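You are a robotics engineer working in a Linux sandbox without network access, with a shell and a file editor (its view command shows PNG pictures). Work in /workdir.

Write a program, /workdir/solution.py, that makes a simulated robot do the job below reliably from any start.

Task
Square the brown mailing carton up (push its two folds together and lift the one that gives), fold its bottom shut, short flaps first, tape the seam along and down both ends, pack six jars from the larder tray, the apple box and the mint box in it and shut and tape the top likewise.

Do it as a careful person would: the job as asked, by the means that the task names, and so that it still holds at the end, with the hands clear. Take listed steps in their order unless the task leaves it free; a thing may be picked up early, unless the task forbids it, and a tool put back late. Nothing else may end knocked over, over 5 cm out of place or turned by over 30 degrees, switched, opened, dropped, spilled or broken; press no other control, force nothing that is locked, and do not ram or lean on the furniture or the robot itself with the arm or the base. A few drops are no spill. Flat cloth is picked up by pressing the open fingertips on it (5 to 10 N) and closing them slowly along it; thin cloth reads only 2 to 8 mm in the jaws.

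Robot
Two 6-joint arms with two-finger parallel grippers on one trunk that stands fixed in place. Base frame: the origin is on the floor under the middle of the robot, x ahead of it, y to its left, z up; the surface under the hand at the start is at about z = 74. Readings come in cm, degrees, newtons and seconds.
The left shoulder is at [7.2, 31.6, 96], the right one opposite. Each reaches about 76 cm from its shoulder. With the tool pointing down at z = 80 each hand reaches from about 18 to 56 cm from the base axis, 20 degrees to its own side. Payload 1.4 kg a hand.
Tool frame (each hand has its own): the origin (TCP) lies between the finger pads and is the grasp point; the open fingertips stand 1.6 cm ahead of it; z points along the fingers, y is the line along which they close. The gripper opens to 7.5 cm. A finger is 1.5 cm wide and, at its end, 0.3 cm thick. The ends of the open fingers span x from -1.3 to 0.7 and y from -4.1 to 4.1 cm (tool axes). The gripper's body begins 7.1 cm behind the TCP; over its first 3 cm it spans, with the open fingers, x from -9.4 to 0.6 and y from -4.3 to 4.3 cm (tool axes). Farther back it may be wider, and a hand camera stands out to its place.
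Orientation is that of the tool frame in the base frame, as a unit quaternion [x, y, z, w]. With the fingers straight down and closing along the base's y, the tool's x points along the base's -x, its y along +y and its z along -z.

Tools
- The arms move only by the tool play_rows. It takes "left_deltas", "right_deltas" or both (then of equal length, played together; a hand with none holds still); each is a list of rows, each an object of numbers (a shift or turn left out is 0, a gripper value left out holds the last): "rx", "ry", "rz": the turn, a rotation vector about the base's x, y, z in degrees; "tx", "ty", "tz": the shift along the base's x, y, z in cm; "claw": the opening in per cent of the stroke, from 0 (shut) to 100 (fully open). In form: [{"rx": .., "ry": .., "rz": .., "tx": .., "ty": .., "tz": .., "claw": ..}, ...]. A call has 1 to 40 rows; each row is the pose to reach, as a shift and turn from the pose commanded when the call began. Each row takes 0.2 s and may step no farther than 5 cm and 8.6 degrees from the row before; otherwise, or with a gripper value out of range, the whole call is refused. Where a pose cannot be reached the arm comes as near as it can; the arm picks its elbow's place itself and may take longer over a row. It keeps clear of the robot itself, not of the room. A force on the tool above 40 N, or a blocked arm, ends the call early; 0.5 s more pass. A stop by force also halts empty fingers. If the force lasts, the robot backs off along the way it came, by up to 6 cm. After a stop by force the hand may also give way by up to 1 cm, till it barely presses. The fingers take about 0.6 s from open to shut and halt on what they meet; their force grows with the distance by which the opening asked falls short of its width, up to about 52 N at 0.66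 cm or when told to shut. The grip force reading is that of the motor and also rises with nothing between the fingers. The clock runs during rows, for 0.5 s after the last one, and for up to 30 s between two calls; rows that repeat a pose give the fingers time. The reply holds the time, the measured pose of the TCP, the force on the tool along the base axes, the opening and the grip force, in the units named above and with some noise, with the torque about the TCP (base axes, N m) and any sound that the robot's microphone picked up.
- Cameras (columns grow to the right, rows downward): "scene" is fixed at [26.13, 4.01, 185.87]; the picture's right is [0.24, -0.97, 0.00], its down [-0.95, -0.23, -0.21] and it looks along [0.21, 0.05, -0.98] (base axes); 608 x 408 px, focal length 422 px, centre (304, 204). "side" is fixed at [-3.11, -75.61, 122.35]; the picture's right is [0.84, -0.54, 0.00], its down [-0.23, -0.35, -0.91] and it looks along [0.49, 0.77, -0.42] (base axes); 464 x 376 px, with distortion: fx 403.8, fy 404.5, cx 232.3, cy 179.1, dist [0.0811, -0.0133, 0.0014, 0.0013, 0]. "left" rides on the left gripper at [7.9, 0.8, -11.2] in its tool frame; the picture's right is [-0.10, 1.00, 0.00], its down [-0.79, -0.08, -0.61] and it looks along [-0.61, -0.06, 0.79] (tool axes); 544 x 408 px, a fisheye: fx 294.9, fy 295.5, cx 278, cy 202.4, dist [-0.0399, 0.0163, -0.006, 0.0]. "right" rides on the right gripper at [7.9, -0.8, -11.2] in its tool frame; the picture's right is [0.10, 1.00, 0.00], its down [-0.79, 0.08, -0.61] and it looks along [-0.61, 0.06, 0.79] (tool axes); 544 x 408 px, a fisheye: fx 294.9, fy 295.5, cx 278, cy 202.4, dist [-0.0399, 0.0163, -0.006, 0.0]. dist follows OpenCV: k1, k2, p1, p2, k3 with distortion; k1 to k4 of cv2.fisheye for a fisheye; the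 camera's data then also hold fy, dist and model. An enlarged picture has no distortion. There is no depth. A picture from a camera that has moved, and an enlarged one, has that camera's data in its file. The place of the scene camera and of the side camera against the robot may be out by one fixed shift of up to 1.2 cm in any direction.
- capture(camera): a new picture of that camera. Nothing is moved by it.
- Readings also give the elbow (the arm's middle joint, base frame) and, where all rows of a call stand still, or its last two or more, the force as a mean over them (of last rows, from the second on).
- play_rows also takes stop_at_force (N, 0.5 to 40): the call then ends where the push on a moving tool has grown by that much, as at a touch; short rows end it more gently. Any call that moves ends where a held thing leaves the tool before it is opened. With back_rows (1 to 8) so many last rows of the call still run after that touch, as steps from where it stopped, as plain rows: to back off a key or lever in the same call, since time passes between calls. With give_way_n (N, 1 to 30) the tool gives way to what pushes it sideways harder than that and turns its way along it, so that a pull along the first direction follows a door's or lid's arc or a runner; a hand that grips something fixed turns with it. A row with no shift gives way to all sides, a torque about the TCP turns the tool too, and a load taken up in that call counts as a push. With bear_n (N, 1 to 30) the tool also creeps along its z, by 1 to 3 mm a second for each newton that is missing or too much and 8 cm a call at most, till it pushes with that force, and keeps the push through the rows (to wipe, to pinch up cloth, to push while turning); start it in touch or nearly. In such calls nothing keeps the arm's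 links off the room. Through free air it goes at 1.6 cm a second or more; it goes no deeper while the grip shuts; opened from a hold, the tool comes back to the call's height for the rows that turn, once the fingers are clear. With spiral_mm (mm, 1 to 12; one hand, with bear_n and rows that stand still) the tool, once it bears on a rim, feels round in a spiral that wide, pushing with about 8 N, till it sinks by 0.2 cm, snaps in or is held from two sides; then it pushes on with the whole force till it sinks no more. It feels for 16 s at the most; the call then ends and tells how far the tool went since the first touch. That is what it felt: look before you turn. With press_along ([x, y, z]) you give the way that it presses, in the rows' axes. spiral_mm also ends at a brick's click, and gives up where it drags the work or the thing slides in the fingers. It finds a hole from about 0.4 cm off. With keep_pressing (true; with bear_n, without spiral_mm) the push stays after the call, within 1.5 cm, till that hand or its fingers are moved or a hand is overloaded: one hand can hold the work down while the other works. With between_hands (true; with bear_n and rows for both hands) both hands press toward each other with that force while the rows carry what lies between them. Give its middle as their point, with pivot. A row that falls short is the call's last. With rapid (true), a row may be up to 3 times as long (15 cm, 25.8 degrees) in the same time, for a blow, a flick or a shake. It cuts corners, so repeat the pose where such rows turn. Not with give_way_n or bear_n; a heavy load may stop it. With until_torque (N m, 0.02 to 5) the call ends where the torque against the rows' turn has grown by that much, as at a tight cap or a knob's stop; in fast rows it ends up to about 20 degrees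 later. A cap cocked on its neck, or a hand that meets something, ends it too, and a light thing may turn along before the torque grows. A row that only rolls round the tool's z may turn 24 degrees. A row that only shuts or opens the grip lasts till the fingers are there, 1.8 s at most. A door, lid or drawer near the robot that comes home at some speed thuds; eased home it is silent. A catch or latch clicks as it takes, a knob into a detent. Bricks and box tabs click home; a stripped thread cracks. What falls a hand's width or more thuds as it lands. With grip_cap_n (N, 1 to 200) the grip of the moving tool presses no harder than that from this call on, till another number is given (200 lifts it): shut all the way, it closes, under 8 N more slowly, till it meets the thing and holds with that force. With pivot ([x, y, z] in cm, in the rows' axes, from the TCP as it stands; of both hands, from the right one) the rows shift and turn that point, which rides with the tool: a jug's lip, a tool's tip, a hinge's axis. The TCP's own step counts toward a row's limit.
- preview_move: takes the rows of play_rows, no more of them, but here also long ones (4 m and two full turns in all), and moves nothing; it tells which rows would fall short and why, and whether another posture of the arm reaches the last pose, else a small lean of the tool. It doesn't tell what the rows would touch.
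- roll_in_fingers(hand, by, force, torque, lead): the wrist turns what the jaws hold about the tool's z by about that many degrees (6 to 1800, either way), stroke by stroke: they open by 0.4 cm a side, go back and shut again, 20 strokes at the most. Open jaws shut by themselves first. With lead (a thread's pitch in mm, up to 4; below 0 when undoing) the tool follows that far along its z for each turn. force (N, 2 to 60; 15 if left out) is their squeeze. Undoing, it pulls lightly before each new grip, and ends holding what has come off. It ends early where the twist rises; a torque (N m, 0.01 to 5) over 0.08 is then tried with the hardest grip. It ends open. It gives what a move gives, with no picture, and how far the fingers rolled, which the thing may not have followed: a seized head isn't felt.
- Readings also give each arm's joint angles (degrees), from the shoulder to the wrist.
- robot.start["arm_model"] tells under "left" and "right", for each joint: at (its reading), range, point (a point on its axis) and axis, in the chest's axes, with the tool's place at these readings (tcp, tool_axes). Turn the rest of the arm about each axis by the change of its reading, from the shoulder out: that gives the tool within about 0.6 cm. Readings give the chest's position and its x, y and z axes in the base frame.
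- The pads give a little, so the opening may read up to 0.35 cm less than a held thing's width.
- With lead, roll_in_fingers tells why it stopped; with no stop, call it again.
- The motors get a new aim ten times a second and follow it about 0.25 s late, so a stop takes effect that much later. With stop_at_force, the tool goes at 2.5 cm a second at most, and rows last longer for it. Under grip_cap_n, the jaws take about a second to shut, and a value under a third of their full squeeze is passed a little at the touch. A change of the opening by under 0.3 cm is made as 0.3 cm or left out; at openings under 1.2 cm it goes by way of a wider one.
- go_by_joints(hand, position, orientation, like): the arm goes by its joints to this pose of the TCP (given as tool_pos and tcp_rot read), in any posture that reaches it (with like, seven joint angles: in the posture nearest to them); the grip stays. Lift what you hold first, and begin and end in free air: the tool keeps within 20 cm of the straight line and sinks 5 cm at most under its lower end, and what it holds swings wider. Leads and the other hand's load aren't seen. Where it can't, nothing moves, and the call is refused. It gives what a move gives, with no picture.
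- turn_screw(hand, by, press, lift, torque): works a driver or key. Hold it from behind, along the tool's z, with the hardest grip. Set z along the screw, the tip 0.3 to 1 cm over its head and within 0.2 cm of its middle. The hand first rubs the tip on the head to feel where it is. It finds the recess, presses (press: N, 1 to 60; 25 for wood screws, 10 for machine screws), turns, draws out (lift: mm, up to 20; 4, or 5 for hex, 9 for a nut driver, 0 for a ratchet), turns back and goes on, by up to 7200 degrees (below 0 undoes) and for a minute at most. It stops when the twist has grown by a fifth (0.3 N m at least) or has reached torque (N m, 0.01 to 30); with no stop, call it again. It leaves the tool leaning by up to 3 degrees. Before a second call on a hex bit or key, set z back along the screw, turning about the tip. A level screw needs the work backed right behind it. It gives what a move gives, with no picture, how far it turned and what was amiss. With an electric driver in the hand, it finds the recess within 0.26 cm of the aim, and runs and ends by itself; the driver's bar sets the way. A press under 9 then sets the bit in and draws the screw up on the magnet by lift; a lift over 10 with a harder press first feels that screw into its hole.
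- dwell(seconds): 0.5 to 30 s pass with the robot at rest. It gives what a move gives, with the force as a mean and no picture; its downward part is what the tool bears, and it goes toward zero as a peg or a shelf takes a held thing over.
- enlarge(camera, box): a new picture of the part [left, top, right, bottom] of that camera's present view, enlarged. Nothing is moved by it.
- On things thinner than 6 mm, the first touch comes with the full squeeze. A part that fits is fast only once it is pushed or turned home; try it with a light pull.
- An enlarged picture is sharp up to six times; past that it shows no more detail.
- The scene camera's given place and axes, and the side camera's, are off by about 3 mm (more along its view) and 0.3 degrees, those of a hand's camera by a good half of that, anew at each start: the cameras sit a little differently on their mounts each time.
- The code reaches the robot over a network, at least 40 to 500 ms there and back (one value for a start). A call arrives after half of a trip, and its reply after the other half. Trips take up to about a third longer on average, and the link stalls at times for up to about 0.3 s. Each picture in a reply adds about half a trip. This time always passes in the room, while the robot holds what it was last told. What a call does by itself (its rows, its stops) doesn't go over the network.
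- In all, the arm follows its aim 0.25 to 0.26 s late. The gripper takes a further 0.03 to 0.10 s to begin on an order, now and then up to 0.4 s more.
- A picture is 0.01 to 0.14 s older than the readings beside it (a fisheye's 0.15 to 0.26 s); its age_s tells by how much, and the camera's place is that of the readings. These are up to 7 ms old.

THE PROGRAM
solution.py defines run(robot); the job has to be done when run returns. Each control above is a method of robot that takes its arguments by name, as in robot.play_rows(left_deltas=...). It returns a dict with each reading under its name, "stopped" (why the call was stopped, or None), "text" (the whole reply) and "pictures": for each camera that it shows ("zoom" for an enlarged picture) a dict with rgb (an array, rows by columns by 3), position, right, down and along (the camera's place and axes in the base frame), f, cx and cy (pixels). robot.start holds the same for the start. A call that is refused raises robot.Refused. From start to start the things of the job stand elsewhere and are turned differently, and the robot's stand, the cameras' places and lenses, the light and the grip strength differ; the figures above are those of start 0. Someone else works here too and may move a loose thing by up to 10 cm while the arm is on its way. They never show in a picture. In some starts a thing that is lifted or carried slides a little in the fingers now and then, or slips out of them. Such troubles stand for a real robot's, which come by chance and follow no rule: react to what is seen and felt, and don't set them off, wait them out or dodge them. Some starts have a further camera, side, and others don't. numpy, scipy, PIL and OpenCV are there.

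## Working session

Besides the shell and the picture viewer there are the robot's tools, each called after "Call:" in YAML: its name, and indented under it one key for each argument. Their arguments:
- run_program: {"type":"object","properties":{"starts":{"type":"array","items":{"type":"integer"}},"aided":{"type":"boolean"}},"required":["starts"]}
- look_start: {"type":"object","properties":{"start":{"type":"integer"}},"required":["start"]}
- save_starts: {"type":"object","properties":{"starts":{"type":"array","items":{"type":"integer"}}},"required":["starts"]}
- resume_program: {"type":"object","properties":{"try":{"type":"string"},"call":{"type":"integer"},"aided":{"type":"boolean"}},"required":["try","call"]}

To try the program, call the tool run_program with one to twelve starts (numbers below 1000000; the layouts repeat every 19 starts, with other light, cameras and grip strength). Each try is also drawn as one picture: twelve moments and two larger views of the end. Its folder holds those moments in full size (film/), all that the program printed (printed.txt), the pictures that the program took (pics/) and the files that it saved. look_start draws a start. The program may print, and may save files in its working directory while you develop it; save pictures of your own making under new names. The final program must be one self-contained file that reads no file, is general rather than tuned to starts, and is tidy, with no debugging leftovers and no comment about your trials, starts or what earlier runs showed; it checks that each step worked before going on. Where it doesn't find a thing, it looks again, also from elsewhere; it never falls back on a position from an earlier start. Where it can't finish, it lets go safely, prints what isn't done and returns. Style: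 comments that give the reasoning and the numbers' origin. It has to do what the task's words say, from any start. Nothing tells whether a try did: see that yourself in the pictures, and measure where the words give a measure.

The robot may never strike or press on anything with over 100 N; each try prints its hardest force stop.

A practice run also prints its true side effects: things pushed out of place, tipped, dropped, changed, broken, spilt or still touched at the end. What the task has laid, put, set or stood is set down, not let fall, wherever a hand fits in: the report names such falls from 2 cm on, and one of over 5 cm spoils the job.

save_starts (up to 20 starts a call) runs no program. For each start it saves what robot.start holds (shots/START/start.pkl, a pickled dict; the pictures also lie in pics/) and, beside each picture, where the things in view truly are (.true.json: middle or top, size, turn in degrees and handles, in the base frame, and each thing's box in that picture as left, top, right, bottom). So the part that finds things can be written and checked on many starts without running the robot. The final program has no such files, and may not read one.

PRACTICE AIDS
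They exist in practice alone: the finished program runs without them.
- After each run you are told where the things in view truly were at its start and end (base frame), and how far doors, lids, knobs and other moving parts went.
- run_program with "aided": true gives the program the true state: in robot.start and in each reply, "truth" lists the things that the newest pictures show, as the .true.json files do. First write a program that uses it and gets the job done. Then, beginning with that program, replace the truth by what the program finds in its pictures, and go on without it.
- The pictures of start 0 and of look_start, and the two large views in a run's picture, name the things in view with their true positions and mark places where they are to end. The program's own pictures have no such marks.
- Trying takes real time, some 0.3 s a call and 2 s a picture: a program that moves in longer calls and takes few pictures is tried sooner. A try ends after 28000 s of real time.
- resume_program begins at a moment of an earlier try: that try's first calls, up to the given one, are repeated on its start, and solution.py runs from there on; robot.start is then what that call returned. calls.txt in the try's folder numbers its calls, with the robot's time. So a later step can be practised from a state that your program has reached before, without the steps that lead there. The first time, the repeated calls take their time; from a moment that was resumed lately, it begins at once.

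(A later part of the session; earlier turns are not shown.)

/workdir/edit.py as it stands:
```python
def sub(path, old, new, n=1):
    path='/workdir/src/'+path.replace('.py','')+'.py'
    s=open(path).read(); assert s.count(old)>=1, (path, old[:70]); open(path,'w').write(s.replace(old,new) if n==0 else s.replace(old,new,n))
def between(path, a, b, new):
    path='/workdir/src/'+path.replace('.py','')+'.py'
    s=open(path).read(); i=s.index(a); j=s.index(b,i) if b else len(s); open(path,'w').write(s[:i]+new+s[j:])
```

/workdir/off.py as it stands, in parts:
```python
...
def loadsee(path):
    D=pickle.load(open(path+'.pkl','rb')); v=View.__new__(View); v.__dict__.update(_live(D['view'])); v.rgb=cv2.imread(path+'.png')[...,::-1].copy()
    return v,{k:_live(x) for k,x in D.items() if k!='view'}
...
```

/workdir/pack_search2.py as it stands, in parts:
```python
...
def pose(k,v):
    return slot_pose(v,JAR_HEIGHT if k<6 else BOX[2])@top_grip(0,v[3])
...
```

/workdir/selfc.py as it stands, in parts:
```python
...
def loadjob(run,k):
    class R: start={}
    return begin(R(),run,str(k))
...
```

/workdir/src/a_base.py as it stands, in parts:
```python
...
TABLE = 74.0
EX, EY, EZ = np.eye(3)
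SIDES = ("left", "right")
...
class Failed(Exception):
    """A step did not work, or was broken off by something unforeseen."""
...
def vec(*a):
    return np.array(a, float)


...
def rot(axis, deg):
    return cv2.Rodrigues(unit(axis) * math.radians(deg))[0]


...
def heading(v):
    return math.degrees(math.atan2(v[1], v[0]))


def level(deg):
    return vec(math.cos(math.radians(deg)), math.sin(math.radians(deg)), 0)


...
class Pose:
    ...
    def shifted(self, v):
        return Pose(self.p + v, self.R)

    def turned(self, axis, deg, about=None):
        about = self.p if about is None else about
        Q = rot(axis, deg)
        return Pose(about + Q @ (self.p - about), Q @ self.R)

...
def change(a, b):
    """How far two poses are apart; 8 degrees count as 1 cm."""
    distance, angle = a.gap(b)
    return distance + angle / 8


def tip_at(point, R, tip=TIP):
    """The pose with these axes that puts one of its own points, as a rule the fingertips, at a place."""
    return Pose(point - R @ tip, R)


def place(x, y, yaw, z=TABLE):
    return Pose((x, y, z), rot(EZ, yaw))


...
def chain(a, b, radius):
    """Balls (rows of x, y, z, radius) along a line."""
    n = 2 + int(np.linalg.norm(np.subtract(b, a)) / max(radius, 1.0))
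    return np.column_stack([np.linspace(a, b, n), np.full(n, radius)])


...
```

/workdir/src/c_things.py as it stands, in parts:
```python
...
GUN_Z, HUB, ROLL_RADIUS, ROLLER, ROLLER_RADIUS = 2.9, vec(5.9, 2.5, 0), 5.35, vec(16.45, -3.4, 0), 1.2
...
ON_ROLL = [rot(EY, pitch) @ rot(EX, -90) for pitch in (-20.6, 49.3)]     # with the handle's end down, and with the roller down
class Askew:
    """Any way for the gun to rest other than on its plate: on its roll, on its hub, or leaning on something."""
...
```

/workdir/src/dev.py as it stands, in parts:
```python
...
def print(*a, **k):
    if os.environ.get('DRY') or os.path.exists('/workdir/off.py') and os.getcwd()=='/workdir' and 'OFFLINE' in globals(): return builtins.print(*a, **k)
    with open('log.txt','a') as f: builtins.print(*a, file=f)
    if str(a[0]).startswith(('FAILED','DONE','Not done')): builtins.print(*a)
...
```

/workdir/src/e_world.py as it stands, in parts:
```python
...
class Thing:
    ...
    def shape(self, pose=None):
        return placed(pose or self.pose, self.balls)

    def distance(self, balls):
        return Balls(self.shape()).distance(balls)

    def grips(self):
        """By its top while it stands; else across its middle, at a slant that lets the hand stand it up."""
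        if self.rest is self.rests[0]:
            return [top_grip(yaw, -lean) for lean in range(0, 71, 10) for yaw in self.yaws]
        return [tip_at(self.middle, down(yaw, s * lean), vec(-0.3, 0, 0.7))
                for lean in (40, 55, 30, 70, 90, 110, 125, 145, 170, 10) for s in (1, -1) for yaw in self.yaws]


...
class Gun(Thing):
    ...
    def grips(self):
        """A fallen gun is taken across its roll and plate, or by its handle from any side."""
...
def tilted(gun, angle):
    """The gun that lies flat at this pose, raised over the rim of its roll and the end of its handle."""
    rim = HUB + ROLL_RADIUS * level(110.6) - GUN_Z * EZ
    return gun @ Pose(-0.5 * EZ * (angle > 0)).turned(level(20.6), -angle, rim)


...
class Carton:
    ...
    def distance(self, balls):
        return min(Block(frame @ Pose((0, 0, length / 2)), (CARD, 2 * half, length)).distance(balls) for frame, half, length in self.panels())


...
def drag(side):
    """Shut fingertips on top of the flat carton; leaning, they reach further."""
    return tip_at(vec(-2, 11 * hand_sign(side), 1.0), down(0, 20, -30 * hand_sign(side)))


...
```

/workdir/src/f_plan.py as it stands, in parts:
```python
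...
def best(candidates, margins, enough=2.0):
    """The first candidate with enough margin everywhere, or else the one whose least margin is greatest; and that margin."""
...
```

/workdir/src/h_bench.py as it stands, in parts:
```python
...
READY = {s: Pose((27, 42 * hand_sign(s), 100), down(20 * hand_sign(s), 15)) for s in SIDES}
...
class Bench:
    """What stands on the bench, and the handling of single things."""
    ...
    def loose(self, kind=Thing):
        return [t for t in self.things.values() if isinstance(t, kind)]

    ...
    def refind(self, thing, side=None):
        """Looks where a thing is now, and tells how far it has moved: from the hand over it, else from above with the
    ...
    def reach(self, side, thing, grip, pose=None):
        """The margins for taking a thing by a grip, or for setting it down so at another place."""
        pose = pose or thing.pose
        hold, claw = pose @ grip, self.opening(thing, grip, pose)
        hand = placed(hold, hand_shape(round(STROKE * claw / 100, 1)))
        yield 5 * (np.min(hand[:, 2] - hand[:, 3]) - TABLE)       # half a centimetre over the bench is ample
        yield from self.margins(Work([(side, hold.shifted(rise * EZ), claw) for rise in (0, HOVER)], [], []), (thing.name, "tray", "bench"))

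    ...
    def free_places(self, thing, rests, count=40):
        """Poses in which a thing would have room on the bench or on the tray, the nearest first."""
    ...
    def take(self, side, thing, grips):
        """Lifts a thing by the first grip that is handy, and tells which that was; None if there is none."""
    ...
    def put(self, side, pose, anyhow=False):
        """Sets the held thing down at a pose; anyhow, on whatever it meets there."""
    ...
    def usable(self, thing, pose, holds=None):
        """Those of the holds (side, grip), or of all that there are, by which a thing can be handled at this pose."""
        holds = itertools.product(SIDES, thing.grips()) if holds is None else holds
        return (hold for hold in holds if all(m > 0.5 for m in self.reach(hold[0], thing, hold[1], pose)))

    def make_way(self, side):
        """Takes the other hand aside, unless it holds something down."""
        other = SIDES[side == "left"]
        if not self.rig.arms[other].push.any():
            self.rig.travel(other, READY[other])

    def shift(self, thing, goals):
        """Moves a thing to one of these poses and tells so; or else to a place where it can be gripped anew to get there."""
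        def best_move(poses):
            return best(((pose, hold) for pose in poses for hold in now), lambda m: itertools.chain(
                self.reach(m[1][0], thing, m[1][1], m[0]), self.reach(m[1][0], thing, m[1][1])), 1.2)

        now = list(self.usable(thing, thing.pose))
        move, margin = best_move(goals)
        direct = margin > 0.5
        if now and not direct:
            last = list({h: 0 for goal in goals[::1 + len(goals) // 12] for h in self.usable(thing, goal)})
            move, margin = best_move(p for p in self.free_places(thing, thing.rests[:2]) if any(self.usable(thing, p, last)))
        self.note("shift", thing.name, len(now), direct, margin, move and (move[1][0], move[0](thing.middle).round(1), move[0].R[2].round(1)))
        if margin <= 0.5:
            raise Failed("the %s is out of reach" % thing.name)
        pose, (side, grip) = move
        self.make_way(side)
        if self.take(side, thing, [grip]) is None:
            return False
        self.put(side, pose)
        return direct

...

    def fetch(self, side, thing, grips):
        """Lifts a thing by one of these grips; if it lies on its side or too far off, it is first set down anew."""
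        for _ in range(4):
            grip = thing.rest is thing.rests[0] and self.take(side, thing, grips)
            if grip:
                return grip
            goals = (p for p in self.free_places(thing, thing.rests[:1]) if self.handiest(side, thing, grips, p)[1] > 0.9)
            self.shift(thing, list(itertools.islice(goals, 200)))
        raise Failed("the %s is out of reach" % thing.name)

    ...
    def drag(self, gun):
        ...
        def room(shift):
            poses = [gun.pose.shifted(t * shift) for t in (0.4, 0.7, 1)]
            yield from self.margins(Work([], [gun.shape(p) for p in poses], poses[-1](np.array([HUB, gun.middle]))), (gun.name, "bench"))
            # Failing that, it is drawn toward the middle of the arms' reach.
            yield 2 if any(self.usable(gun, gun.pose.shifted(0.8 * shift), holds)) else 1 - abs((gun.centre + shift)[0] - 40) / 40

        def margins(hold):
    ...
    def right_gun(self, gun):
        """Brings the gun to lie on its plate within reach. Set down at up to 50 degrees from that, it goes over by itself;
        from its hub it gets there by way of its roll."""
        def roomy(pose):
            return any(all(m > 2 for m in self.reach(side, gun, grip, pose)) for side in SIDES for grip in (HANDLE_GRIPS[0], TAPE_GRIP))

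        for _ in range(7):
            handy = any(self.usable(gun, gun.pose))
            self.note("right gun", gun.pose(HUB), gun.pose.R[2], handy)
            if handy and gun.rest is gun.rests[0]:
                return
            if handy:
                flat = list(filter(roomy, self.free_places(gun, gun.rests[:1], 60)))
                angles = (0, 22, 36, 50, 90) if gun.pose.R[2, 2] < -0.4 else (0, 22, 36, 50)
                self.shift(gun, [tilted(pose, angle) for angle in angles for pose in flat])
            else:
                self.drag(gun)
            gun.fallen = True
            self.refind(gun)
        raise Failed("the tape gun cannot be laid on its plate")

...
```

```bash
cd /workdir && cat src/f_plan.py | sed -n 1,40p; cat off.py; cat edit.py; cat src/c_things.py | sed -n 95,253p
```

```text
# ------------------------------------------------------------------ planning

def best(candidates, margins, enough=2.0):
    """The first candidate with enough margin everywhere, or else the one whose least margin is greatest; and that margin."""
    found, most = None, -np.inf
    for candidate in candidates:
        least = np.inf
        for margin in margins(candidate):
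            least = min(least, margin)
            if least <= most:
                break
        else:
            found, most = candidate, least
            if most >= enough:
                break
    return found, most


def places(xs, ys, yaws, near):
    """Poses on a grid at the height of a given one, the nearest to it first."""
    poses = [(x, y, yaw) for x in xs for y in ys for yaw in yaws]
    poses.sort(key=lambda p: math.hypot(p[0] - near.p[0], p[1] - near.p[1], wrap(p[2] - heading(near.R[:, 0])) / 4))
    return (place(*p, near.p[2]) for p in poses)


class Work:
    """The room that a stage of the job takes, in the carton's frame: holds (side, pose, claw), loose shapes, and the
    points that need the bench under them."""

    def __init__(self, holds, shapes, feet):
        self.holds, self.shapes, self.feet = holds, shapes, feet

    def at(self, frame):
        return Work([(s, frame @ p, c) for s, p, c in self.holds], [placed(frame, b) for b in self.shapes], frame(self.feet))


def squaring_work():
    holds = [("left", left_stop(1.2), 0), ("right", right_lift(2, 1.2), 100)] + [("right", right_lift(a), 100) for a in (50, 90)]
import glob,pickle
OFFLINE=1
for f in sorted(glob.glob('/workdir/src/[a-z]_*.py'))+['/workdir/src/dev.py']: exec(open(f).read())
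np.set_printoptions(precision=2, suppress=True, linewidth=200)
def mkview(d):
    v=View.__new__(View); v.__dict__.update(d); v.pose=Pose(*d['pose']); return v
def save(name, v):
    cv2.imwrite(name, cv2.cvtColor(v.rgb if isinstance(v, View) else v, cv2.COLOR_RGB2BGR))
def loadpic(path):
    import json
    d=json.load(open(path+'.json')); d['rgb']=cv2.cvtColor(cv2.imread(path+'.png'),cv2.COLOR_BGR2RGB); return View(d)
def ortho(v,z,x0,x1,y0,y1,res):
    X,Y=np.meshgrid(np.arange(x1,x0,-res),np.arange(y1,y0,-res),indexing='ij')
    P=np.stack([X,Y,np.full_like(X,z)],-1)
    px=v.pixel(P).astype(np.float32)
    ok=(((P-v.pose.p)@v.pose.R)[...,2]>1)&(px[...,0]>=0)&(px[...,1]>=0)&(px[...,0]<v.rgb.shape[1]-1)&(px[...,1]<v.rgb.shape[0]-1)
    return cv2.remap(v.rgb,px[...,0],px[...,1],cv2.INTER_LINEAR)*ok[...,None].astype(np.uint8),ok
def mkbench(d):
    b=BenchMap.__new__(BenchMap); b.__dict__.update(d); b.pose=Pose(*d['pose']); b.points=grid(Pose((0,0,TABLE)),b.XS,b.YS,b.RES); return b
def benches():
    import json
    for f in sorted(glob.glob('/workdir/runs/005*/data.pkl'))+sorted(glob.glob('/workdir/runs/004*/data.pkl')):
        s=int(f.split('start')[1].split('/')[0]); D=pickle.load(open(f,'rb'))
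        b=mkbench(D['map']) if 'map' in D else BenchMap([mkview(t) for t in D['tiles']])
        yield s,b,json.load(open(f'/workdir/shots/{s%19}/pics/000_scene.true.json'))['things']
def loadsee(path):
    D=pickle.load(open(path+'.pkl','rb')); v=View.__new__(View); v.__dict__.update(_live(D['view'])); v.rgb=cv2.imread(path+'.png')[...,::-1].copy()
    return v,{k:_live(x) for k,x in D.items() if k!='view'}
def drawballs(v,img,balls,col):
    m=np.zeros(img.shape[:2],np.uint8)
    for b in balls: cv2.circle(m,tuple(int(round(c*8)) for c in v.pixel(b[:3])),int(8*b[3]*cm_in_pixels(v,b[:3])),1,-1,shift=3)
    cv2.drawContours(img,cv2.findContours(m,cv2.RETR_LIST,cv2.CHAIN_APPROX_NONE)[0],-1,col,1)
def sub(path, old, new, n=1):
    path='/workdir/src/'+path.replace('.py','')+'.py'
    s=open(path).read(); assert s.count(old)>=1, (path, old[:70]); open(path,'w').write(s.replace(old,new) if n==0 else s.replace(old,new,n))
def between(path, a, b, new):
    path='/workdir/src/'+path.replace('.py','')+'.py'
    s=open(path).read(); i=s.index(a); j=s.index(b,i) if b else len(s); open(path,'w').write(s[:i]+new+s[j:])
    px, out = (np.vstack(v) for v in zip(*(outline(view, pose(solid)) for solid in solids)))
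    steps = reach * cm_in_pixels(view, pose.p) * vec(-1, -0.6, -0.25, 0.25, 0.6, 1)
    at = px + steps[:, None, None] * out
    values = ndimage.map_coordinates(image, [at[..., 1], at[..., 0]], order=1, cval=np.nan)
    found = values[:3].mean(0) - values[3:].mean(0)
    return np.nansum(found) / (0.3 * len(found) + 0.7 * np.isfinite(found).sum())


def nudged(pose, v):
    """The pose moved over the bench by v[:2] and turned by v[2] tenths of a radian."""
    return pose.shifted(vec(v[0], v[1], 0)).turned(EZ, 5.73 * v[2]) if len(v) > 2 else pose.shifted(vec(*v, 0))


def climb(score, pose, step, freedoms=3):
    """The best pose near this one, and its score."""
    first = np.vstack([np.zeros(freedoms), step * np.eye(freedoms)])
    best = optimize.minimize(lambda v: -score(nudged(pose, v)), first[0], method="Nelder-Mead",
                             options=dict(initial_simplex=first, xatol=0.04 * step, fatol=1e-3))
    return nudged(pose, best.x), -best.fun


def blobs(view, image, z, middle, half, radius):
    """Places at a height where a colour fills a disc of this radius, the fullest first."""
    res = 0.25
    pts = grid(Pose((*middle[:2], z)), (-half, half), (-half, half), res)
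    ahead = (pts - view.pose.p) @ view.pose.R[:, 2] > 1
    flat = pick(image, view.pixel(pts)) * ahead
    kernel = disc(radius / res).astype(np.float32)
    filled = blur(cv2.filter2D(flat, -1, kernel / kernel.sum()), 3)
    found = []
    while filled.max() > 0.45 and len(found) < 24:
        k = np.unravel_index(filled.argmax(), filled.shape)
        found.append(pts[k])
        filled[np.linalg.norm(pts - pts[k], axis=-1) < max(2 * radius, 3.5)] = 0
    return found


class Rest:
    """One way in which a thing can rest, by its axes and the height of its middle, and what it then looks like.

    parts are (weight, colours, solids); the first one's colours fill a disc of the given radius round the point blob.
    It looks the same after a turn by period degrees (0 if it is round), and is believed from the score least on.
    """

    def __init__(self, R, middle, height, parts, blob, radius, period, least):
        self.pose, self.middle, self.parts, self.blob = tip_at(height * EZ, R, middle), middle, parts, vec(*blob)
        self.radius, self.period, self.least = radius, period, least

    def guesses(self, point, eye):
        if not self.period:
            return [tip_at(point, self.pose.R, self.blob)]
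        # A blob may also be of a side, which shows nearer to the camera.
        away = unit(vec(*(point - eye)[:2], 0)) * self.pose(self.blob)[2]
        return [tip_at(point + d * away, rot(EZ, yaw) @ self.pose.R, self.blob) for d in (0, 0.2, 0.4) for yaw in range(0, self.period, 8)]

    def sightings(self, view, near, half, floor=TABLE, others=(), last=(), possible=lambda point: True):
        """(score, pose) wherever a view shows such a thing at a possible point within half cm of a place, other things
        aside; the best first. At a pose where it was last seen, less of it has to show."""
        shown = uncovered(view, others)
        images = [colour_image(view, colours, near) * shown for _, colours, _ in self.parts]

        def score(reach, pose):
            return sum(w * outline_score(view, image, solids, pose, reach) for (w, _, solids), image in zip(self.parts, images))

        wide, fine, freedoms = functools.partial(score, 1.0), functools.partial(score, 0.35), 3 if self.period else 2
        guesses = [g for point in filter(possible, blobs(view, images[0], floor + self.pose(self.blob)[2], near, half, self.radius))
                   for g in sorted(self.guesses(point, view.pose.p), key=wide)[-3:]]
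        fits, kept = [climb(fine, climb(wide, g, 0.7, freedoms)[0], 0.25, freedoms)[::-1] for g in [*guesses, *last]], []
        for found, pose in sorted(fits, key=lambda f: -f[0]):
            least = self.least * (0.7 if any(change(pose, p) < 2 for p in last) else 1)
            if found > least and all(np.linalg.norm(pose(self.middle) - p(self.middle)) > 3 for _, p in kept):
                kept.append((found, pose))
        return kept


LYING_FLAT = math.cos(math.radians(20))
ON_ROLL = [rot(EY, pitch) @ rot(EX, -90) for pitch in (-20.6, 49.3)]     # with the handle's end down, and with the roller down


class Askew:
    """Any way for the gun to rest other than on its plate: on its roll, on its hub, or leaning on something."""
    COLOURS = ("grey", "red", "gold")
    CORNERS = np.vstack([solid for _, solid in GUN_PARTS])
    period = 360

    def __init__(self, R):
        self.pose = Pose((0, 0, -(self.CORNERS @ R[2]).min()), R)

    def borne_out(self, view, images, pose):
        """Draws the parts over each other: the area (square cm) that has the right colour, less that which has not."""
        parts = GUN_PARTS if pose.inv()(view.pose.p)[2] > 0 else GUN_PARTS[::-1]
        hulls = [cv2.convexHull(np.clip(view.pixel(pose(solid)), 0, images.shape[1::-1]).round().astype(np.int32)) for _, solid in parts]
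        left, top, width, height = cv2.boundingRect(np.vstack(hulls))
        seen = images[top:top + height, left:left + width]
        drawn = np.zeros((height, width, 3), np.float32)
        for (colour, _), hull in zip(parts, hulls):
            cv2.fillConvexPoly(drawn, hull - (left, top), [float(c == colour) for c in self.COLOURS])
        return np.vdot(seen, drawn[:seen.shape[0], :seen.shape[1]]) / cm_in_pixels(view, pose(HUB)) ** 2

    def sightings(self, view, near, half, floor, others, last, possible):
        """As for a Rest. One picture tells no height, so the lowest corner is taken to touch the floor."""
        shown = uncovered(view, others)
        likes = np.dstack([likeness(view, colour) for colour in self.COLOURS]) * shown[..., None]
        # The plate may mirror the wood, and glare on the tape looks grey: neither counts much against a pose.
        grey, red, gold = np.moveaxis(likes, -1, 0)
        images = np.float32(np.dstack([0.8 * grey - 0.1, 2 * red - 1, 2 * np.maximum(gold, 0.25 * grey) - 1]) * shown[..., None])

        def landed(point, R):
            """The gun with its hub seen at this point."""
            sight = point - view.pose.p
            return tip_at(point + sight / sight[2] * (floor - ((self.CORNERS - HUB) @ R[2]).min() - point[2]), R, HUB)

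        def score(pose):
            """Even where it leans on something, its hub is hardly higher than on its roll."""
            return self.borne_out(view, images, pose) - 6 * max(pose(HUB)[2] - floor - ROLL_RADIUS - 1, 0)

        def fitted(pose):
            def moved(v):
                return landed(pose(HUB) + vec(*v[:2], 0), from_rotvec(8 * v[2:]) @ pose.R)
            found = optimize.minimize(lambda v: -score(moved(v)), np.zeros(5), method="Nelder-Mead",
                                      options=dict(initial_simplex=np.eye(6, 5, -1), xatol=0.08, fatol=0.2))
            return moved(found.x)

        turns = [rot(EZ, yaw) @ rot(EY, pitch) @ rot(EX, roll)
                 for yaw in range(0, 360, 15) for pitch in (-25, 0, 25, 50) for roll in range(0, 360, 30)]
        points = [] if last else filter(possible, blobs(view, likes[..., 1:].max(-1), floor + 5, near, half, 3))
        guesses = sorted((landed(point, R) for point in points for R in turns), key=score)[-16:]
        fits = [climb(score, pose, 0.5)[0] for pose in last] + [fitted(fitted(guess)) for guess in guesses]
        if not fits:
            return []
        # Unless something props it up, it stands exactly on its roll.
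        pose = max(fits, key=score)
        on_roll = max((climb(score, landed(pose(HUB), rot(EZ, heading(pose.R[:, 0])) @ R), 0.7)[0] for R in ON_ROLL), key=score)
        pose = on_roll if score(on_roll) > 0.85 * score(pose) else pose
        Bench.note(None, "askew", round(score(pose)), pose(HUB).round(1), pose.R[2].round(2))
        # Seen edge on and with glare on the tape, the gun still makes 40 square cm; no other thing makes more than 10.
        return [(score(pose), pose)] if score(pose) > 25 and pose.R[2, 2] < LYING_FLAT else []


def gun_sits_right(view, gun):
    """Whether the dark ring round the held gun's hub shows where it should; half a centimetre there is one at the roller."""
    dark = np.minimum(cv2.morphologyEx(blur(log_colours(view.rgb.max(-1)), 1.0), cv2.MORPH_BLACKHAT, disc(7)), 0.8)
    circle, shift = ring(vec(5.8, 2.75, 2.17), 3.85, 72, 0)[:, :3], np.zeros(3)
    for half, pitch, soft in ((1.2, 0.15, 4), (0.2, 0.04, 1)):
        shifts = shift + lattice(-half * np.ones(3), half * np.ones(3), pitch)[:, :3]
        scores = pick(blur(dark, soft), view.pixel(gun(circle + shifts[:, None]))).mean(1)
        shift = shifts[scores.argmax()]
    Bench.note(None, "hub", shift, float(scores.max()))
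    return scores.max() > 0.28 and np.linalg.norm(shift) < 0.5


def find_bench_edges(bench):
    """The x of the bench's front edge and the y of its right end: the floor is greyer than the wood."""
    wood = tints(bench)[1] > -0.14
    edges = []
    for axis, band in ((0, np.abs(bench.points[..., 1]) < 45), (1, np.abs(bench.points[..., 0] - 55) < 14)):
        votes = np.where(band & bench.seen, np.where(wood, 1.0, -1.0), 0.0).sum(1 - axis)
        edges.append(np.take(bench.points, np.argmax(np.cumsum(votes)), axis)[0, axis])
    return edges
```

```bash
cd /workdir && cp -r src src_bak_0640 && cat > e1.py <<'EOF'
exec(open('/workdir/edit.py').read())
between('h_bench','    def shift(self, thing, goals):','    def fetch(self','''    def next_move(self, thing, goals):
        """The pose and the hold for moving a thing to one of these poses, or else to a place where it can be gripped anew
        to get there; None if there is no such move."""
        def best_move(poses):
            return best(((pose, hold) for pose in poses for hold in now), lambda m: itertools.chain(
                self.reach(m[1][0], thing, m[1][1], m[0]), self.reach(m[1][0], thing, m[1][1])), 1.2)

        now = list(self.usable(thing, thing.pose))
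        move, margin = best_move(goals)
        if now and margin <= 0.5:
            last = list({h: 0 for goal in goals[::1 + len(goals) // 12] for h in self.usable(thing, goal)})
            move, margin = best_move(p for p in self.free_places(thing, thing.rests[:2]) if any(self.usable(thing, p, last)))
        self.note("shift", thing.name, len(now), margin, move and (move[1][0], move[0](thing.middle).round(1), move[0].R[2].round(1)))
        return move if margin > 0.5 else None

    def shift(self, thing, move):
        if move is None:
            raise Failed("the %s is out of reach" % thing.name)
        pose, (side, grip) = move
        self.make_way(side)
        if self.take(side, thing, [grip]):
            self.put(side, pose)

    def bring(self, thing, goal):
        for _ in range(5):
            if change(thing.pose, goal) <= 2:
                return
            self.shift(thing, self.next_move(thing, [goal]))
        raise Failed("the %s cannot be brought to its place" % thing.name)

''')
sub('h_bench','self.shift(thing, list(itertools.islice(goals, 200)))','self.shift(thing, self.next_move(thing, list(itertools.islice(goals, 200))))')
between('h_bench','        for _ in range(7):\n            handy','            gun.fallen = True\n            self.refind(gun)\n        raise','''        for _ in range(9):
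            move, handy = None, any(self.usable(gun, gun.pose))
            self.note("right gun", gun.pose(HUB), gun.pose.R[2], handy)
            if handy and gun.rest is gun.rests[0]:
                return
            if handy:
                flat = list(filter(roomy, self.free_places(gun, gun.rests[:1], 60)))
                angles = (0, 22, 36, 50, 90) if gun.pose.R[2, 2] < -0.4 else (0, 22, 36, 50)
                move = self.next_move(gun, [tilted(pose, angle) for angle in angles for pose in flat])
            if move:
                self.shift(gun, move)
            else:
                self.drag(gun)
''')
sub('h_bench','''            # Failing that, it is drawn toward the middle of the arms' reach.
            yield 2 if any(self.usable(gun, gun.pose.shifted(0.8 * shift), holds)) else 1 - abs((gun.centre + shift)[0] - 40) / 40
''','''            # Toward the middle of the arms' reach, and where there is a choice of grips.
            choice = len(list(itertools.islice(self.usable(gun, gun.pose.shifted(0.8 * shift), holds), 6)))
            yield 1 - abs((gun.centre + shift)[0] - 40) / 40 + choice / 4
''')
EOF
python3 e1.py && grep -n "shift(" src/*.py | grep -v shifted
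cat > rg.py <<'EOF'
# rg.py: right_gun offline with ideal moves, from the state of a run
exec(open('/workdir/selfc.py').read().split("if __name__")[0])
import time
from multiprocessing import Pool
def trial(arg):
    job=loadjob('084_start229',5); v,D=loadsee('runs/086_start229/find311')
    for n,t in D['things'].items():
        if n not in('bench','stand','trunk'): job.things[n]=t
    for t in job.loose(): t.fallen=False
    gun=job.things['tape gun']; log=[]
    if arg is not None:
        x,y,yaw,kind=arg
        R=rot(EZ,yaw)@(rot(EX,177) if kind==0 else ON_ROLL[kind-1] if kind<3 else np.eye(3))
        gun.pose=tip_at(vec(x,y,TABLE-((Askew.CORNERS-HUB)@R[2]).min()),R,HUB)
        if min(t.distance(gun.shape()) for n,t in job.things.items() if n not in('bench','tape gun'))<0.3: return arg,None
    for s in SIDES: job.rig.arms[s].aim=job.rig.arms[s].at=READY[s]; job.rig.arms[s].push=np.zeros(3)
    Bench.note=lambda self,*a:log.append('drag%s'%a[3][:2].round(0)) if a[0]=='drag' else 0
    job.rig.travel=job.rig.move=lambda *a,**k:0; job.rig.feel=lambda *a,**k:{}
    job.refind=lambda t,*a:0
    def shift(t,m):
        p=m[0]; a=math.degrees(math.acos(np.clip(p.R[2,2],-1,1))); log.append('%s->%s %.0f'%(m[1][0][0],p(HUB)[:2].round(0),a))
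        t.pose=place(*p.p[:2],heading(p.R[:,0]),TABLE+GUN_Z) if a<55 else p
    job.shift=shift; t0=time.process_time()
    try: job.right_gun(gun); r='ok'
    except Failed as e: r='FAIL '+str(e)
    return arg,r,log,round(time.process_time()-t0)
if __name__=='__main__':
    rng=np.random.default_rng(int(sys.argv[2]) if len(sys.argv)>2 else 0)
    args=[None]+[(round(rng.uniform(48,70)),round(rng.uniform(-46,-15)),round(rng.uniform(0,360)),k%4) for k in range(int(sys.argv[1]))]
    with Pool(2) as P:
        for r in P.imap(trial,args):
            if r[1]: print(*r,flush=True)
EOF
OMP_NUM_THREADS=1 timeout 560 python3 rg.py 48
```

```text
src/c_see.py:96:            return ndimage.shift(mean, (x / res, y / res), order=0)
src/h_bench.py:268:    def shift(self, thing, move):
src/h_bench.py:280:            self.shift(thing, self.next_move(thing, [goal]))
src/h_bench.py:290:            self.shift(thing, self.next_move(thing, list(itertools.islice(goals, 200))))
src/h_bench.py:342:                self.shift(gun, move)
None FAIL the tape gun cannot be laid on its plate ['drag[-16.   9.]', 'drag[-4.  4.]', 'drag[-3. -5.]', 'drag[5. 3.]', 'drag[-4.  4.]', 'drag[-2. -6.]', 'drag[6. 0.]', 'drag[-3.  5.]', 'drag[-3. -5.]'] 45
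(62, -38, 15, 0) FAIL the tape gun cannot be laid on its plate ['drag[-18.   0.]', 'drag[-10. -10.]', 'drag[9. 5.]', 'drag[-5. -3.]', 'drag[5. 3.]', 'drag[-5. -3.]', 'drag[5. 3.]', 'drag[-5. -3.]', 'drag[5. 3.]'] 47
(61, -23, 196, 2) ok ['r->[ 48. -38.] 22'] 3
(69, -21, 1, 3) ok [] 0
(55, -33, 10, 2) ok ['r->[ 41. -30.] 22'] 4
(51, -25, 233, 3) ok ['drag[ -9. -16.]'] 1
(62, -34, 359, 0) FAIL the tape gun cannot be laid on its plate ['drag[-18.   0.]', 'drag[ 2. -6.]', 'drag[0. 6.]', 'drag[-0. -6.]', 'drag[0. 6.]', 'drag[-0. -6.]', 'drag[0. 6.]', 'drag[-0. -6.]', 'drag[0. 6.]'] 49
(63, -34, 49, 2) ok ['r->[ 42. -31.] 0'] 3
(64, -30, 112, 3) ok ['drag[-17.  -5.]'] 1
(56, -28, 116, 1) ok ['r->[ 39. -31.] 22'] 3
(61, -36, 141, 2) ok ['r->[ 38. -42.] 22'] 3
(68, -39, 224, 3) ok ['drag[-18.   0.]'] 1
(55, -41, 162, 2) ok ['r->[ 41. -45.] 22'] 3
(66, -39, 19, 3) ok [] 0
(57, -40, 33, 0) FAIL the tape gun cannot be laid on its plate ['drag[-10.   0.]', 'drag[-5.  3.]', 'drag[-5. -3.]', 'drag[6. 0.]', 'drag[6. 0.]', 'drag[-5.  3.]', 'drag[-6.  0.]', 'drag[6. 0.]', 'drag[-6.  0.]'] 46
(61, -37, 242, 1) ok ['drag[-10.   3.]', 'r->[ 40. -35.] 22'] 5
(50, -26, 334, 3) ok [] 0
(57, -27, 358, 1) ok ['r->[ 42. -28.] 22'] 3
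(69, -32, 273, 2) ok ['drag[-18.   0.]', 'r->[ 42. -31.] 22'] 18
(57, -23, 256, 0) FAIL the tape gun cannot be laid on its plate ['drag[ -9. -16.]', 'drag[3. 5.]', 'drag[-3. -5.]', 'drag[3. 5.]', 'drag[-3. -5.]', 'drag[3. 5.]', 'drag[-3. -5.]', 'drag[3. 5.]', 'drag[-3. -5.]'] 45
(69, -42, 262, 1) ok ['drag[-10.   3.]', 'r->[ 38. -38.] 36'] 5
(68, -16, 5, 2) ok ['drag[-9. -5.]', 'drag[-16.  -9.]', 'r->[ 40. -31.] 22'] 32
(66, -31, 84, 1) ok ['r->[ 40. -31.] 22'] 3
(66, -17, 96, 2) ok ['r->[ 33. -26.] 0'] 3
(60, -32, 335, 3) ok [] 0
(49, -24, 6, 1) ok ['r->[ 45. -28.] 22'] 3
(65, -30, 334, 2) ok ['r->[ 47. -30.] 90', 'r->[ 42. -28.] 22'] 8
(56, -33, 348, 0) FAIL the tape gun cannot be laid on its plate ['drag[-14.   0.]', 'drag[4. 4.]', 'drag[-3. -5.]', 'drag[ 2. -6.]', 'drag[0. 6.]', 'drag[-0. -6.]', 'drag[0. 6.]', 'drag[-0. -6.]', 'drag[0. 6.]'] 50
(60, -38, 87, 1) ok ['r->[ 39. -40.] 22'] 3
(68, -39, 45, 2) ok ['r->[ 42. -37.] 0'] 3
(54, -28, 199, 3) ok [] 0
(66, -29, 104, 0) FAIL the tape gun cannot be laid on its plate ['drag[-16.  -9.]', 'drag[-3.  5.]', 'drag[-12.   7.]', 'drag[-3.  5.]', 'drag[-0. -6.]', 'drag[6. 0.]', 'drag[-4.  4.]', 'drag[-2. -6.]', 'drag[6. 0.]'] 42
(57, -21, 226, 1) ok ['r->[ 40. -35.] 22'] 3
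(69, -35, 199, 2) ok ['r->[ 48. -38.] 22'] 3
(61, -20, 52, 3) ok [] 0
```

```bash
cd /workdir && cat > rg2.py <<'EOF'
exec(open('/workdir/selfc.py').read().split("if __name__")[0])
job=loadjob('084_start229',5); v,D=loadsee('runs/086_start229/find311')
for n,t in D['things'].items():
    if n not in('bench','stand','trunk'): job.things[n]=t
gun=job.things['tape gun']
print(gun.pose.R.round(2), gun.pose.p, HUB, GUN_Z)
for yaw in range(0,360,45):
    R=rot(EZ,yaw)@rot(EX,177)
    gun.pose=tip_at(vec(42,-34,TABLE-((Askew.CORNERS-HUB)@R[2]).min()),R,HUB)
    G=gun.grips(); now=list(job.usable(gun,gun.pose))
    print(yaw,len(G),len(now),[(s[0],g.p.round(1).tolist(),g.R[:,2].round(1).tolist(),g.R[:,1].round(1).tolist()) for s,g in now[:3]])
for g in G: print(g.p.round(1),'z',g.R[:,2].round(2),'y',g.R[:,1].round(2),'x',g.R[:,0].round(2), [round(m,1) for m in itertools.islice(job.reach('right',gun,g),1)])
print(len(list(job.free_places(gun,gun.rests[:1],60))), len(list(job.free_places(gun,gun.rests[1:2],60))))
EOF
OMP_NUM_THREADS=1 python3 rg2.py; grep -n "GUN_PARTS\|^HUB\|GUN_Z =\|ROLL_RADIUS =" -A1 src/c_things.py | head -30; grep -n "def hand_shape" -A22 src/a_base.py
```

```text
[[-0.76  0.65  0.02]
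 [ 0.65  0.76  0.05]
 [ 0.01  0.05 -1.  ]] [ 57.92 -42.23  76.49] [5.9 2.5 0. ] 2.9
0 26 0 []
45 26 6 [('r', [-3.6, 0.0, 0.5], [0.0, 0.0, 1.0], [-0.0, 1.0, -0.0]), ('r', [-3.4, 0.0, 0.5], [0.4, 0.0, 0.9], [-0.0, 1.0, -0.0]), ('r', [-5.8, 0.0, 0.5], [0.4, 0.0, 0.9], [0.0, -1.0, 0.0])]
90 26 3 [('r', [-3.6, 0.0, 0.5], [0.0, 0.0, 1.0], [-0.0, 1.0, -0.0]), ('r', [-6.0, 0.0, 0.5], [0.0, 0.0, 1.0], [-0.0, 1.0, -0.0]), ('r', [-6.2, 0.0, 0.5], [-0.4, 0.0, 0.9], [-0.0, 1.0, -0.0])]
135 26 3 [('r', [-3.6, 0.0, 0.5], [0.0, 0.0, 1.0], [-0.0, 1.0, -0.0]), ('r', [-6.0, 0.0, 0.5], [0.0, 0.0, 1.0], [-0.0, 1.0, -0.0]), ('r', [-6.2, 0.0, 0.5], [-0.4, 0.0, 0.9], [-0.0, 1.0, -0.0])]
180 26 3 [('r', [-3.6, 0.0, 0.5], [0.0, 0.0, 1.0], [-0.0, 1.0, -0.0]), ('r', [-6.0, 0.0, 0.5], [0.0, 0.0, 1.0], [-0.0, 1.0, -0.0]), ('r', [-6.2, 0.0, 0.5], [-0.4, 0.0, 0.9], [-0.0, 1.0, -0.0])]
225 26 3 [('r', [-3.6, 0.0, 0.5], [0.0, 0.0, 1.0], [-0.0, 1.0, -0.0]), ('r', [-6.0, 0.0, 0.5], [0.0, 0.0, 1.0], [-0.0, 1.0, -0.0]), ('r', [-6.2, 0.0, 0.5], [-0.4, 0.0, 0.9], [-0.0, 1.0, -0.0])]
270 26 0 []
315 26 1 [('l', [-5.6, 0.0, 0.4], [0.7, 0.0, 0.7], [0.0, -1.0, 0.0])]
[-3.6  0.   0.5] z [0. 0. 1.] y [-0.  1. -0.] x [ 1.  0. -0.] [np.float64(2.0)]
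[-3.4  0.   0.5] z [0.42 0.   0.91] y [-0.  1. -0.] x [ 0.91  0.   -0.42] [np.float64(2.1)]
[-5.8  0.   0.5] z [0.42 0.   0.91] y [ 0. -1.  0.] x [-0.91  0.    0.42] [np.float64(1.9)]
[-5.6  0.   0.4] z [0.71 0.   0.71] y [ 0. -1.  0.] x [-0.71  0.    0.71] [np.float64(3.2)]
[-6.   0.   0.5] z [0. 0. 1.] y [-0.  1. -0.] x [ 1.  0. -0.] [np.float64(2.0)]
[-6.2  0.   0.5] z [-0.42  0.    0.91] y [-0.  1. -0.] x [0.91 0.   0.42] [np.float64(1.9)]
[-5.8  0.   0.5] z [0.42 0.   0.91] y [-0.  1. -0.] x [ 0.91  0.   -0.42] [np.float64(2.1)]
[-3.6 -0.2  0.5] z [ 0.   -0.34  0.94] y [-0.    0.94  0.34] x [1. 0. 0.] [np.float64(-0.8)]
[-3.4 -0.2  0.4] z [ 0.42 -0.31  0.85] y [-0.    0.94  0.34] x [ 0.91  0.14 -0.4 ] [np.float64(-0.7)]
[-5.8 -0.2  0.4] z [ 0.42 -0.31  0.85] y [ 0.   -0.94 -0.34] x [-0.91 -0.14  0.4 ] [np.float64(-0.9)]
[-5.6 -0.1  0.3] z [ 0.71 -0.24  0.66] y [ 0.   -0.94 -0.34] x [-0.71 -0.24  0.66] [np.float64(0.3)]
[-6.  -0.2  0.5] z [ 0.   -0.34  0.94] y [-0.    0.94  0.34] x [1. 0. 0.] [np.float64(-0.8)]
[-5.8 -0.2  0.4] z [ 0.42 -0.31  0.85] y [-0.    0.94  0.34] x [ 0.91  0.14 -0.4 ] [np.float64(-0.7)]
[-3.6  0.2  0.5] z [0.   0.34 0.94] y [-0.    0.94 -0.34] x [ 1.  0. -0.] [np.float64(-1.8)]
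[-3.4  0.2  0.4] z [0.42 0.31 0.85] y [-0.    0.94 -0.34] x [ 0.91 -0.14 -0.4 ] [np.float64(-1.7)]
[-3.6 -0.5  0.2] z [ 0.   -0.94  0.34] y [-0.    0.34  0.94] x [1. 0. 0.] [np.float64(-3.6)]
[-3.4 -0.4  0.2] z [ 0.42 -0.85  0.31] y [-0.    0.34  0.94] x [ 0.91  0.4  -0.14] [np.float64(-7.3)]
[-5.8  0.2  0.4] z [0.42 0.31 0.85] y [ 0.   -0.94  0.34] x [-0.91  0.14  0.4 ] [np.float64(-1.9)]
[-5.6  0.1  0.3] z [0.71 0.24 0.66] y [ 0.   -0.94  0.34] x [-0.71  0.24  0.66] [np.float64(-0.7)]
[-5.9  0.2  0.5] z [0.17 0.34 0.93] y [ 0.   -0.94  0.34] x [-0.98  0.06  0.16] [np.float64(-2.1)]
[-6.   0.2  0.5] z [0.   0.34 0.94] y [-0.    0.94 -0.34] x [ 1.  0. -0.] [np.float64(-1.8)]
[-6.2  0.2  0.4] z [-0.42  0.31  0.85] y [-0.    0.94 -0.34] x [0.91 0.14 0.4 ] [np.float64(-1.9)]
[-5.8  0.2  0.4] z [0.42 0.31 0.85] y [-0.    0.94 -0.34] x [ 0.91 -0.14 -0.4 ] [np.float64(-1.7)]
[-5.8 -0.4  0.2] z [ 0.42 -0.85  0.31] y [ 0.   -0.34 -0.94] x [-0.91 -0.4   0.14] [np.float64(-3.7)]
[-6.  -0.5  0.2] z [ 0.   -0.94  0.34] y [-0.    0.34  0.94] x [1. 0. 0.] [np.float64(-3.6)]
[-5.8 -0.4  0.2] z [ 0.42 -0.85  0.31] y [-0.    0.34  0.94] x [ 0.91  0.4  -0.14] [np.float64(-7.3)]
477 540
28:GUN_PARTS = [("grey", prism([(-1.7, 3.6), (-1.7, -1.5), (16.5, -4.3), (17.2, -3.2), (15, -1), (7.5, 3.6)], -GUN_Z, -2.6)),
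29-             ("red", drum(HUB, 3.75, -2.5, -2.4)), ("gold", drum(HUB, ROLL_RADIUS, -2.4, 2.4)),
--
177:    CORNERS = np.vstack([solid for _, solid in GUN_PARTS])
178-    period = 360
--
185:        parts = GUN_PARTS if pose.inv()(view.pose.p)[2] > 0 else GUN_PARTS[::-1]
186-        hulls = [cv2.convexHull(np.clip(view.pixel(pose(solid)), 0, images.shape[1::-1]).round().astype(np.int32)) for _, solid in parts]
210:def hand_shape(gap):
211-    """The gripper as balls in the tool's frame, as measured in side views; gap is its opening."""
212-    parts = [chain((-4.4, 0, -10), (-4.4, 0, -15), 2.9), chain((-4.4, 0, -17), (-4.4, 0, -17), 4.2),
213-             chain((-1.6, 0, -13.1), (7, 0, -13.1), 0.9), chain((8.5, -1, -12.6), (8.5, 1, -12.6), 1.6)]
214-    for s in (-1, 1):
215-        for z, back, thick in ((1.5, -0.5, 0.2), (0.7, -1.3, 0.35), (-0.3, -2.2, 0.5), (-1.5, -3.4, 0.8),
216-                               (-2.8, -4.9, 1.25), (-4.0, -6.4, 1.7)):
217-            y, r = s * (gap + thick) / 2, thick / 2
218-            parts.append(chain((0.6 - r, y, z), (back + r, y, z), r))
219-        parts.append(chain((-8.5, s * (gap / 2 + 1.15), -5.9), (-0.6, s * (gap / 2 + 1.15), -5.9), 1.15))
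220-        parts += [chain((-8.5, s * y, -8.0), (-0.3, s * y, -8.0), 0.9) for y in (1.1, 3.4)]
221-    return np.vstack(parts)
222-
223-
224-def arm_shape(side, pose):
225-    """The links from the shoulder to the wrist as balls, as measured in pictures; the forearm is cranked at the elbow."""
226-    q = solve_arm(side, pose)[0]
227-    shoulder, elbow, pitch, centre, _ = arm_frames(side, q)
228-    across = level(90 - hand_sign(side) * q[0])
229-    crank = pitch - 19 * rot(across, FORE_BEND) @ unit(pitch - elbow)
230-    motor = np.cross(unit(centre - pitch), across)
231-    return np.vstack([chain(shoulder, elbow, 3.6), chain(crank, pitch, 3.5), chain(pitch, centre + 3 * motor, 3.4),
232-                      chain(centre + 3 * motor, centre + 6 * motor, 3.4)]
```

```bash
cd /workdir && cat > rg2.py <<'EOF'
exec(open('/workdir/selfc.py').read().split("if __name__")[0])
import time
job=loadjob('084_start229',5); v,D=loadsee('runs/086_start229/find311')
for n,t in D['things'].items():
    if n not in('bench','stand','trunk'): job.things[n]=t
gun=job.things['tape gun']; g0=gun.pose
Bench.note=lambda *a:0
def tilt2(p,angle):
    q=tilted(p,90); rim=q(HUB+ROLL_RADIUS*level(110.6)+2.4*EZ)
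    return q.turned(q.R@level(20.6),90-angle,rim)
flat=list(job.free_places(gun,gun.rests[:1],60))
goals={'roll1':list(job.free_places(gun,[Askew(ON_ROLL[1])],60)),'roll0':list(job.free_places(gun,[Askew(ON_ROLL[0])],60)),'100':[tilt2(p,100) for p in flat]}
print(goals['100'][0].R[2], (goals['100'][0](Askew.CORNERS))[:,2].min())
for yaw in [None]+list(range(0,360,45)):
    if yaw is not None:
        R=rot(EZ,yaw)@rot(EX,177)
        gun.pose=tip_at(vec(42,-34,TABLE-((Askew.CORNERS-HUB)@R[2]).min()),R,HUB)
    now=list(job.usable(gun,gun.pose)); o=[]
    for n,G in goals.items():
        mv,m=best(((p,h) for p in G for h in now),lambda m:itertools.chain(job.reach(m[1][0],gun,m[1][1],m[0]),job.reach(m[1][0],gun,m[1][1])),1.2)
        o.append('%s %.1f %s'%(n,m,mv and (mv[0](HUB).round(0).tolist(),round(heading(mv[0].R[:,0])))))
    print(yaw,len(now),*o,flush=True)
EOF
OMP_NUM_THREADS=1 timeout 500 python3 rg2.py; grep -n "^LIMITS" -B2 -A3 src/a_base.py; sed -n 20,36p src/c_things.py
```

```text
[ 0.35 -0.92 -0.17] 74.02097546413319
None 1 roll1 -3.6 ([57.0, -45.0, 79.0], 180) roll0 -15.4 ([47.0, -39.0, 79.0], 0) 100 -5.7 ([40.0, -30.0, 80.0], 24)
0 0 roll1 -inf None roll0 -inf None 100 -inf None
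45 6 roll1 3.2 ([43.0, -39.0, 79.0], 0) roll0 -16.6 ([47.0, -39.0, 79.0], 0) 100 -9.1 ([40.0, -30.0, 80.0], 24)
90 3 roll1 1.6 ([58.0, -34.0, 79.0], -30) roll0 -15.4 ([47.0, -39.0, 79.0], 0) 100 -5.7 ([40.0, -30.0, 80.0], 24)
135 3 roll1 1.6 ([58.0, -34.0, 79.0], -30) roll0 -15.4 ([47.0, -39.0, 79.0], 0) 100 -5.7 ([40.0, -30.0, 80.0], 24)
180 3 roll1 1.6 ([58.0, -34.0, 79.0], -30) roll0 -15.4 ([47.0, -39.0, 79.0], 0) 100 -5.7 ([40.0, -30.0, 80.0], 24)
225 3 roll1 1.6 ([58.0, -34.0, 79.0], -30) roll0 -15.4 ([47.0, -39.0, 79.0], 0) 100 -5.7 ([40.0, -30.0, 80.0], 24)
270 0 roll1 -inf None roll0 -inf None 100 -inf None
315 1 roll1 2.9 ([38.0, -35.0, 79.0], -90) roll0 -20.8 ([38.0, -45.0, 79.0], -120) 100 -16.3 ([50.0, -43.0, 80.0], -96)
131-# A straight elbow may snap over to its other side and stay there, so it is always kept bent by 8 degrees.
132-REACH = math.sqrt(UPPER ** 2 + FORE ** 2 + 2 * UPPER * FORE * math.cos(math.radians(8)))
133:LIMITS = np.array([[-148, 173], [-88, 118], [FORE_BEND + 6, 175], [-88, 88], [2, 178], [-118, 118]], float)
134-
135-
136-def hand_sign(side):

LID_SOLIDS = [drum((0, 0, 0), JAR_RADIUS - 0.1, -LID_HEIGHT, 0)]
JAR_SOLIDS = [drum((0, 0, 0), JAR_RADIUS - 0.1, -JAR_HEIGHT + 0.2, 0)]
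BOX_SOLIDS = [brick(BOX * (-0.5, -0.5, -1), BOX * (0.5, 0.5, 0))]
LABEL_SOLIDS = [brick((-2.3, -1.7, -4.5), (2.3, 1.7, -1.6))]
HANDLE = np.vstack([brick((-13, -1.1, -0.8), (0, 1.1, 0.8)), brick((-13, -0.6, -1.3), (0, 0.6, 1.3))])
GUN_SOLIDS = [drum(HUB, 3.75, 2.4, 2.5), HANDLE]
# The gun from its side plate up: plate, hub, roll, the tape on its way, roller, handle, and the hub's other face.
GUN_PARTS = [("grey", prism([(-1.7, 3.6), (-1.7, -1.5), (16.5, -4.3), (17.2, -3.2), (15, -1), (7.5, 3.6)], -GUN_Z, -2.6)),
             ("red", drum(HUB, 3.75, -2.5, -2.4)), ("gold", drum(HUB, ROLL_RADIUS, -2.4, 2.4)),
             ("gold", prism([(11, 4.3), (15.3, -4), (16.4, -4.6)], -2.4, 2.4)), ("gold", drum(ROLLER, ROLLER_RADIUS, -2.4, 2.4)),
             ("red", HANDLE), ("red", GUN_SOLIDS[0])]


def tints(view):
    """Red over green and green over blue, as logarithms and counted from the colour that the bench has in this camera."""
    c = blur(log_colours(view.rgb), 0.7)
```

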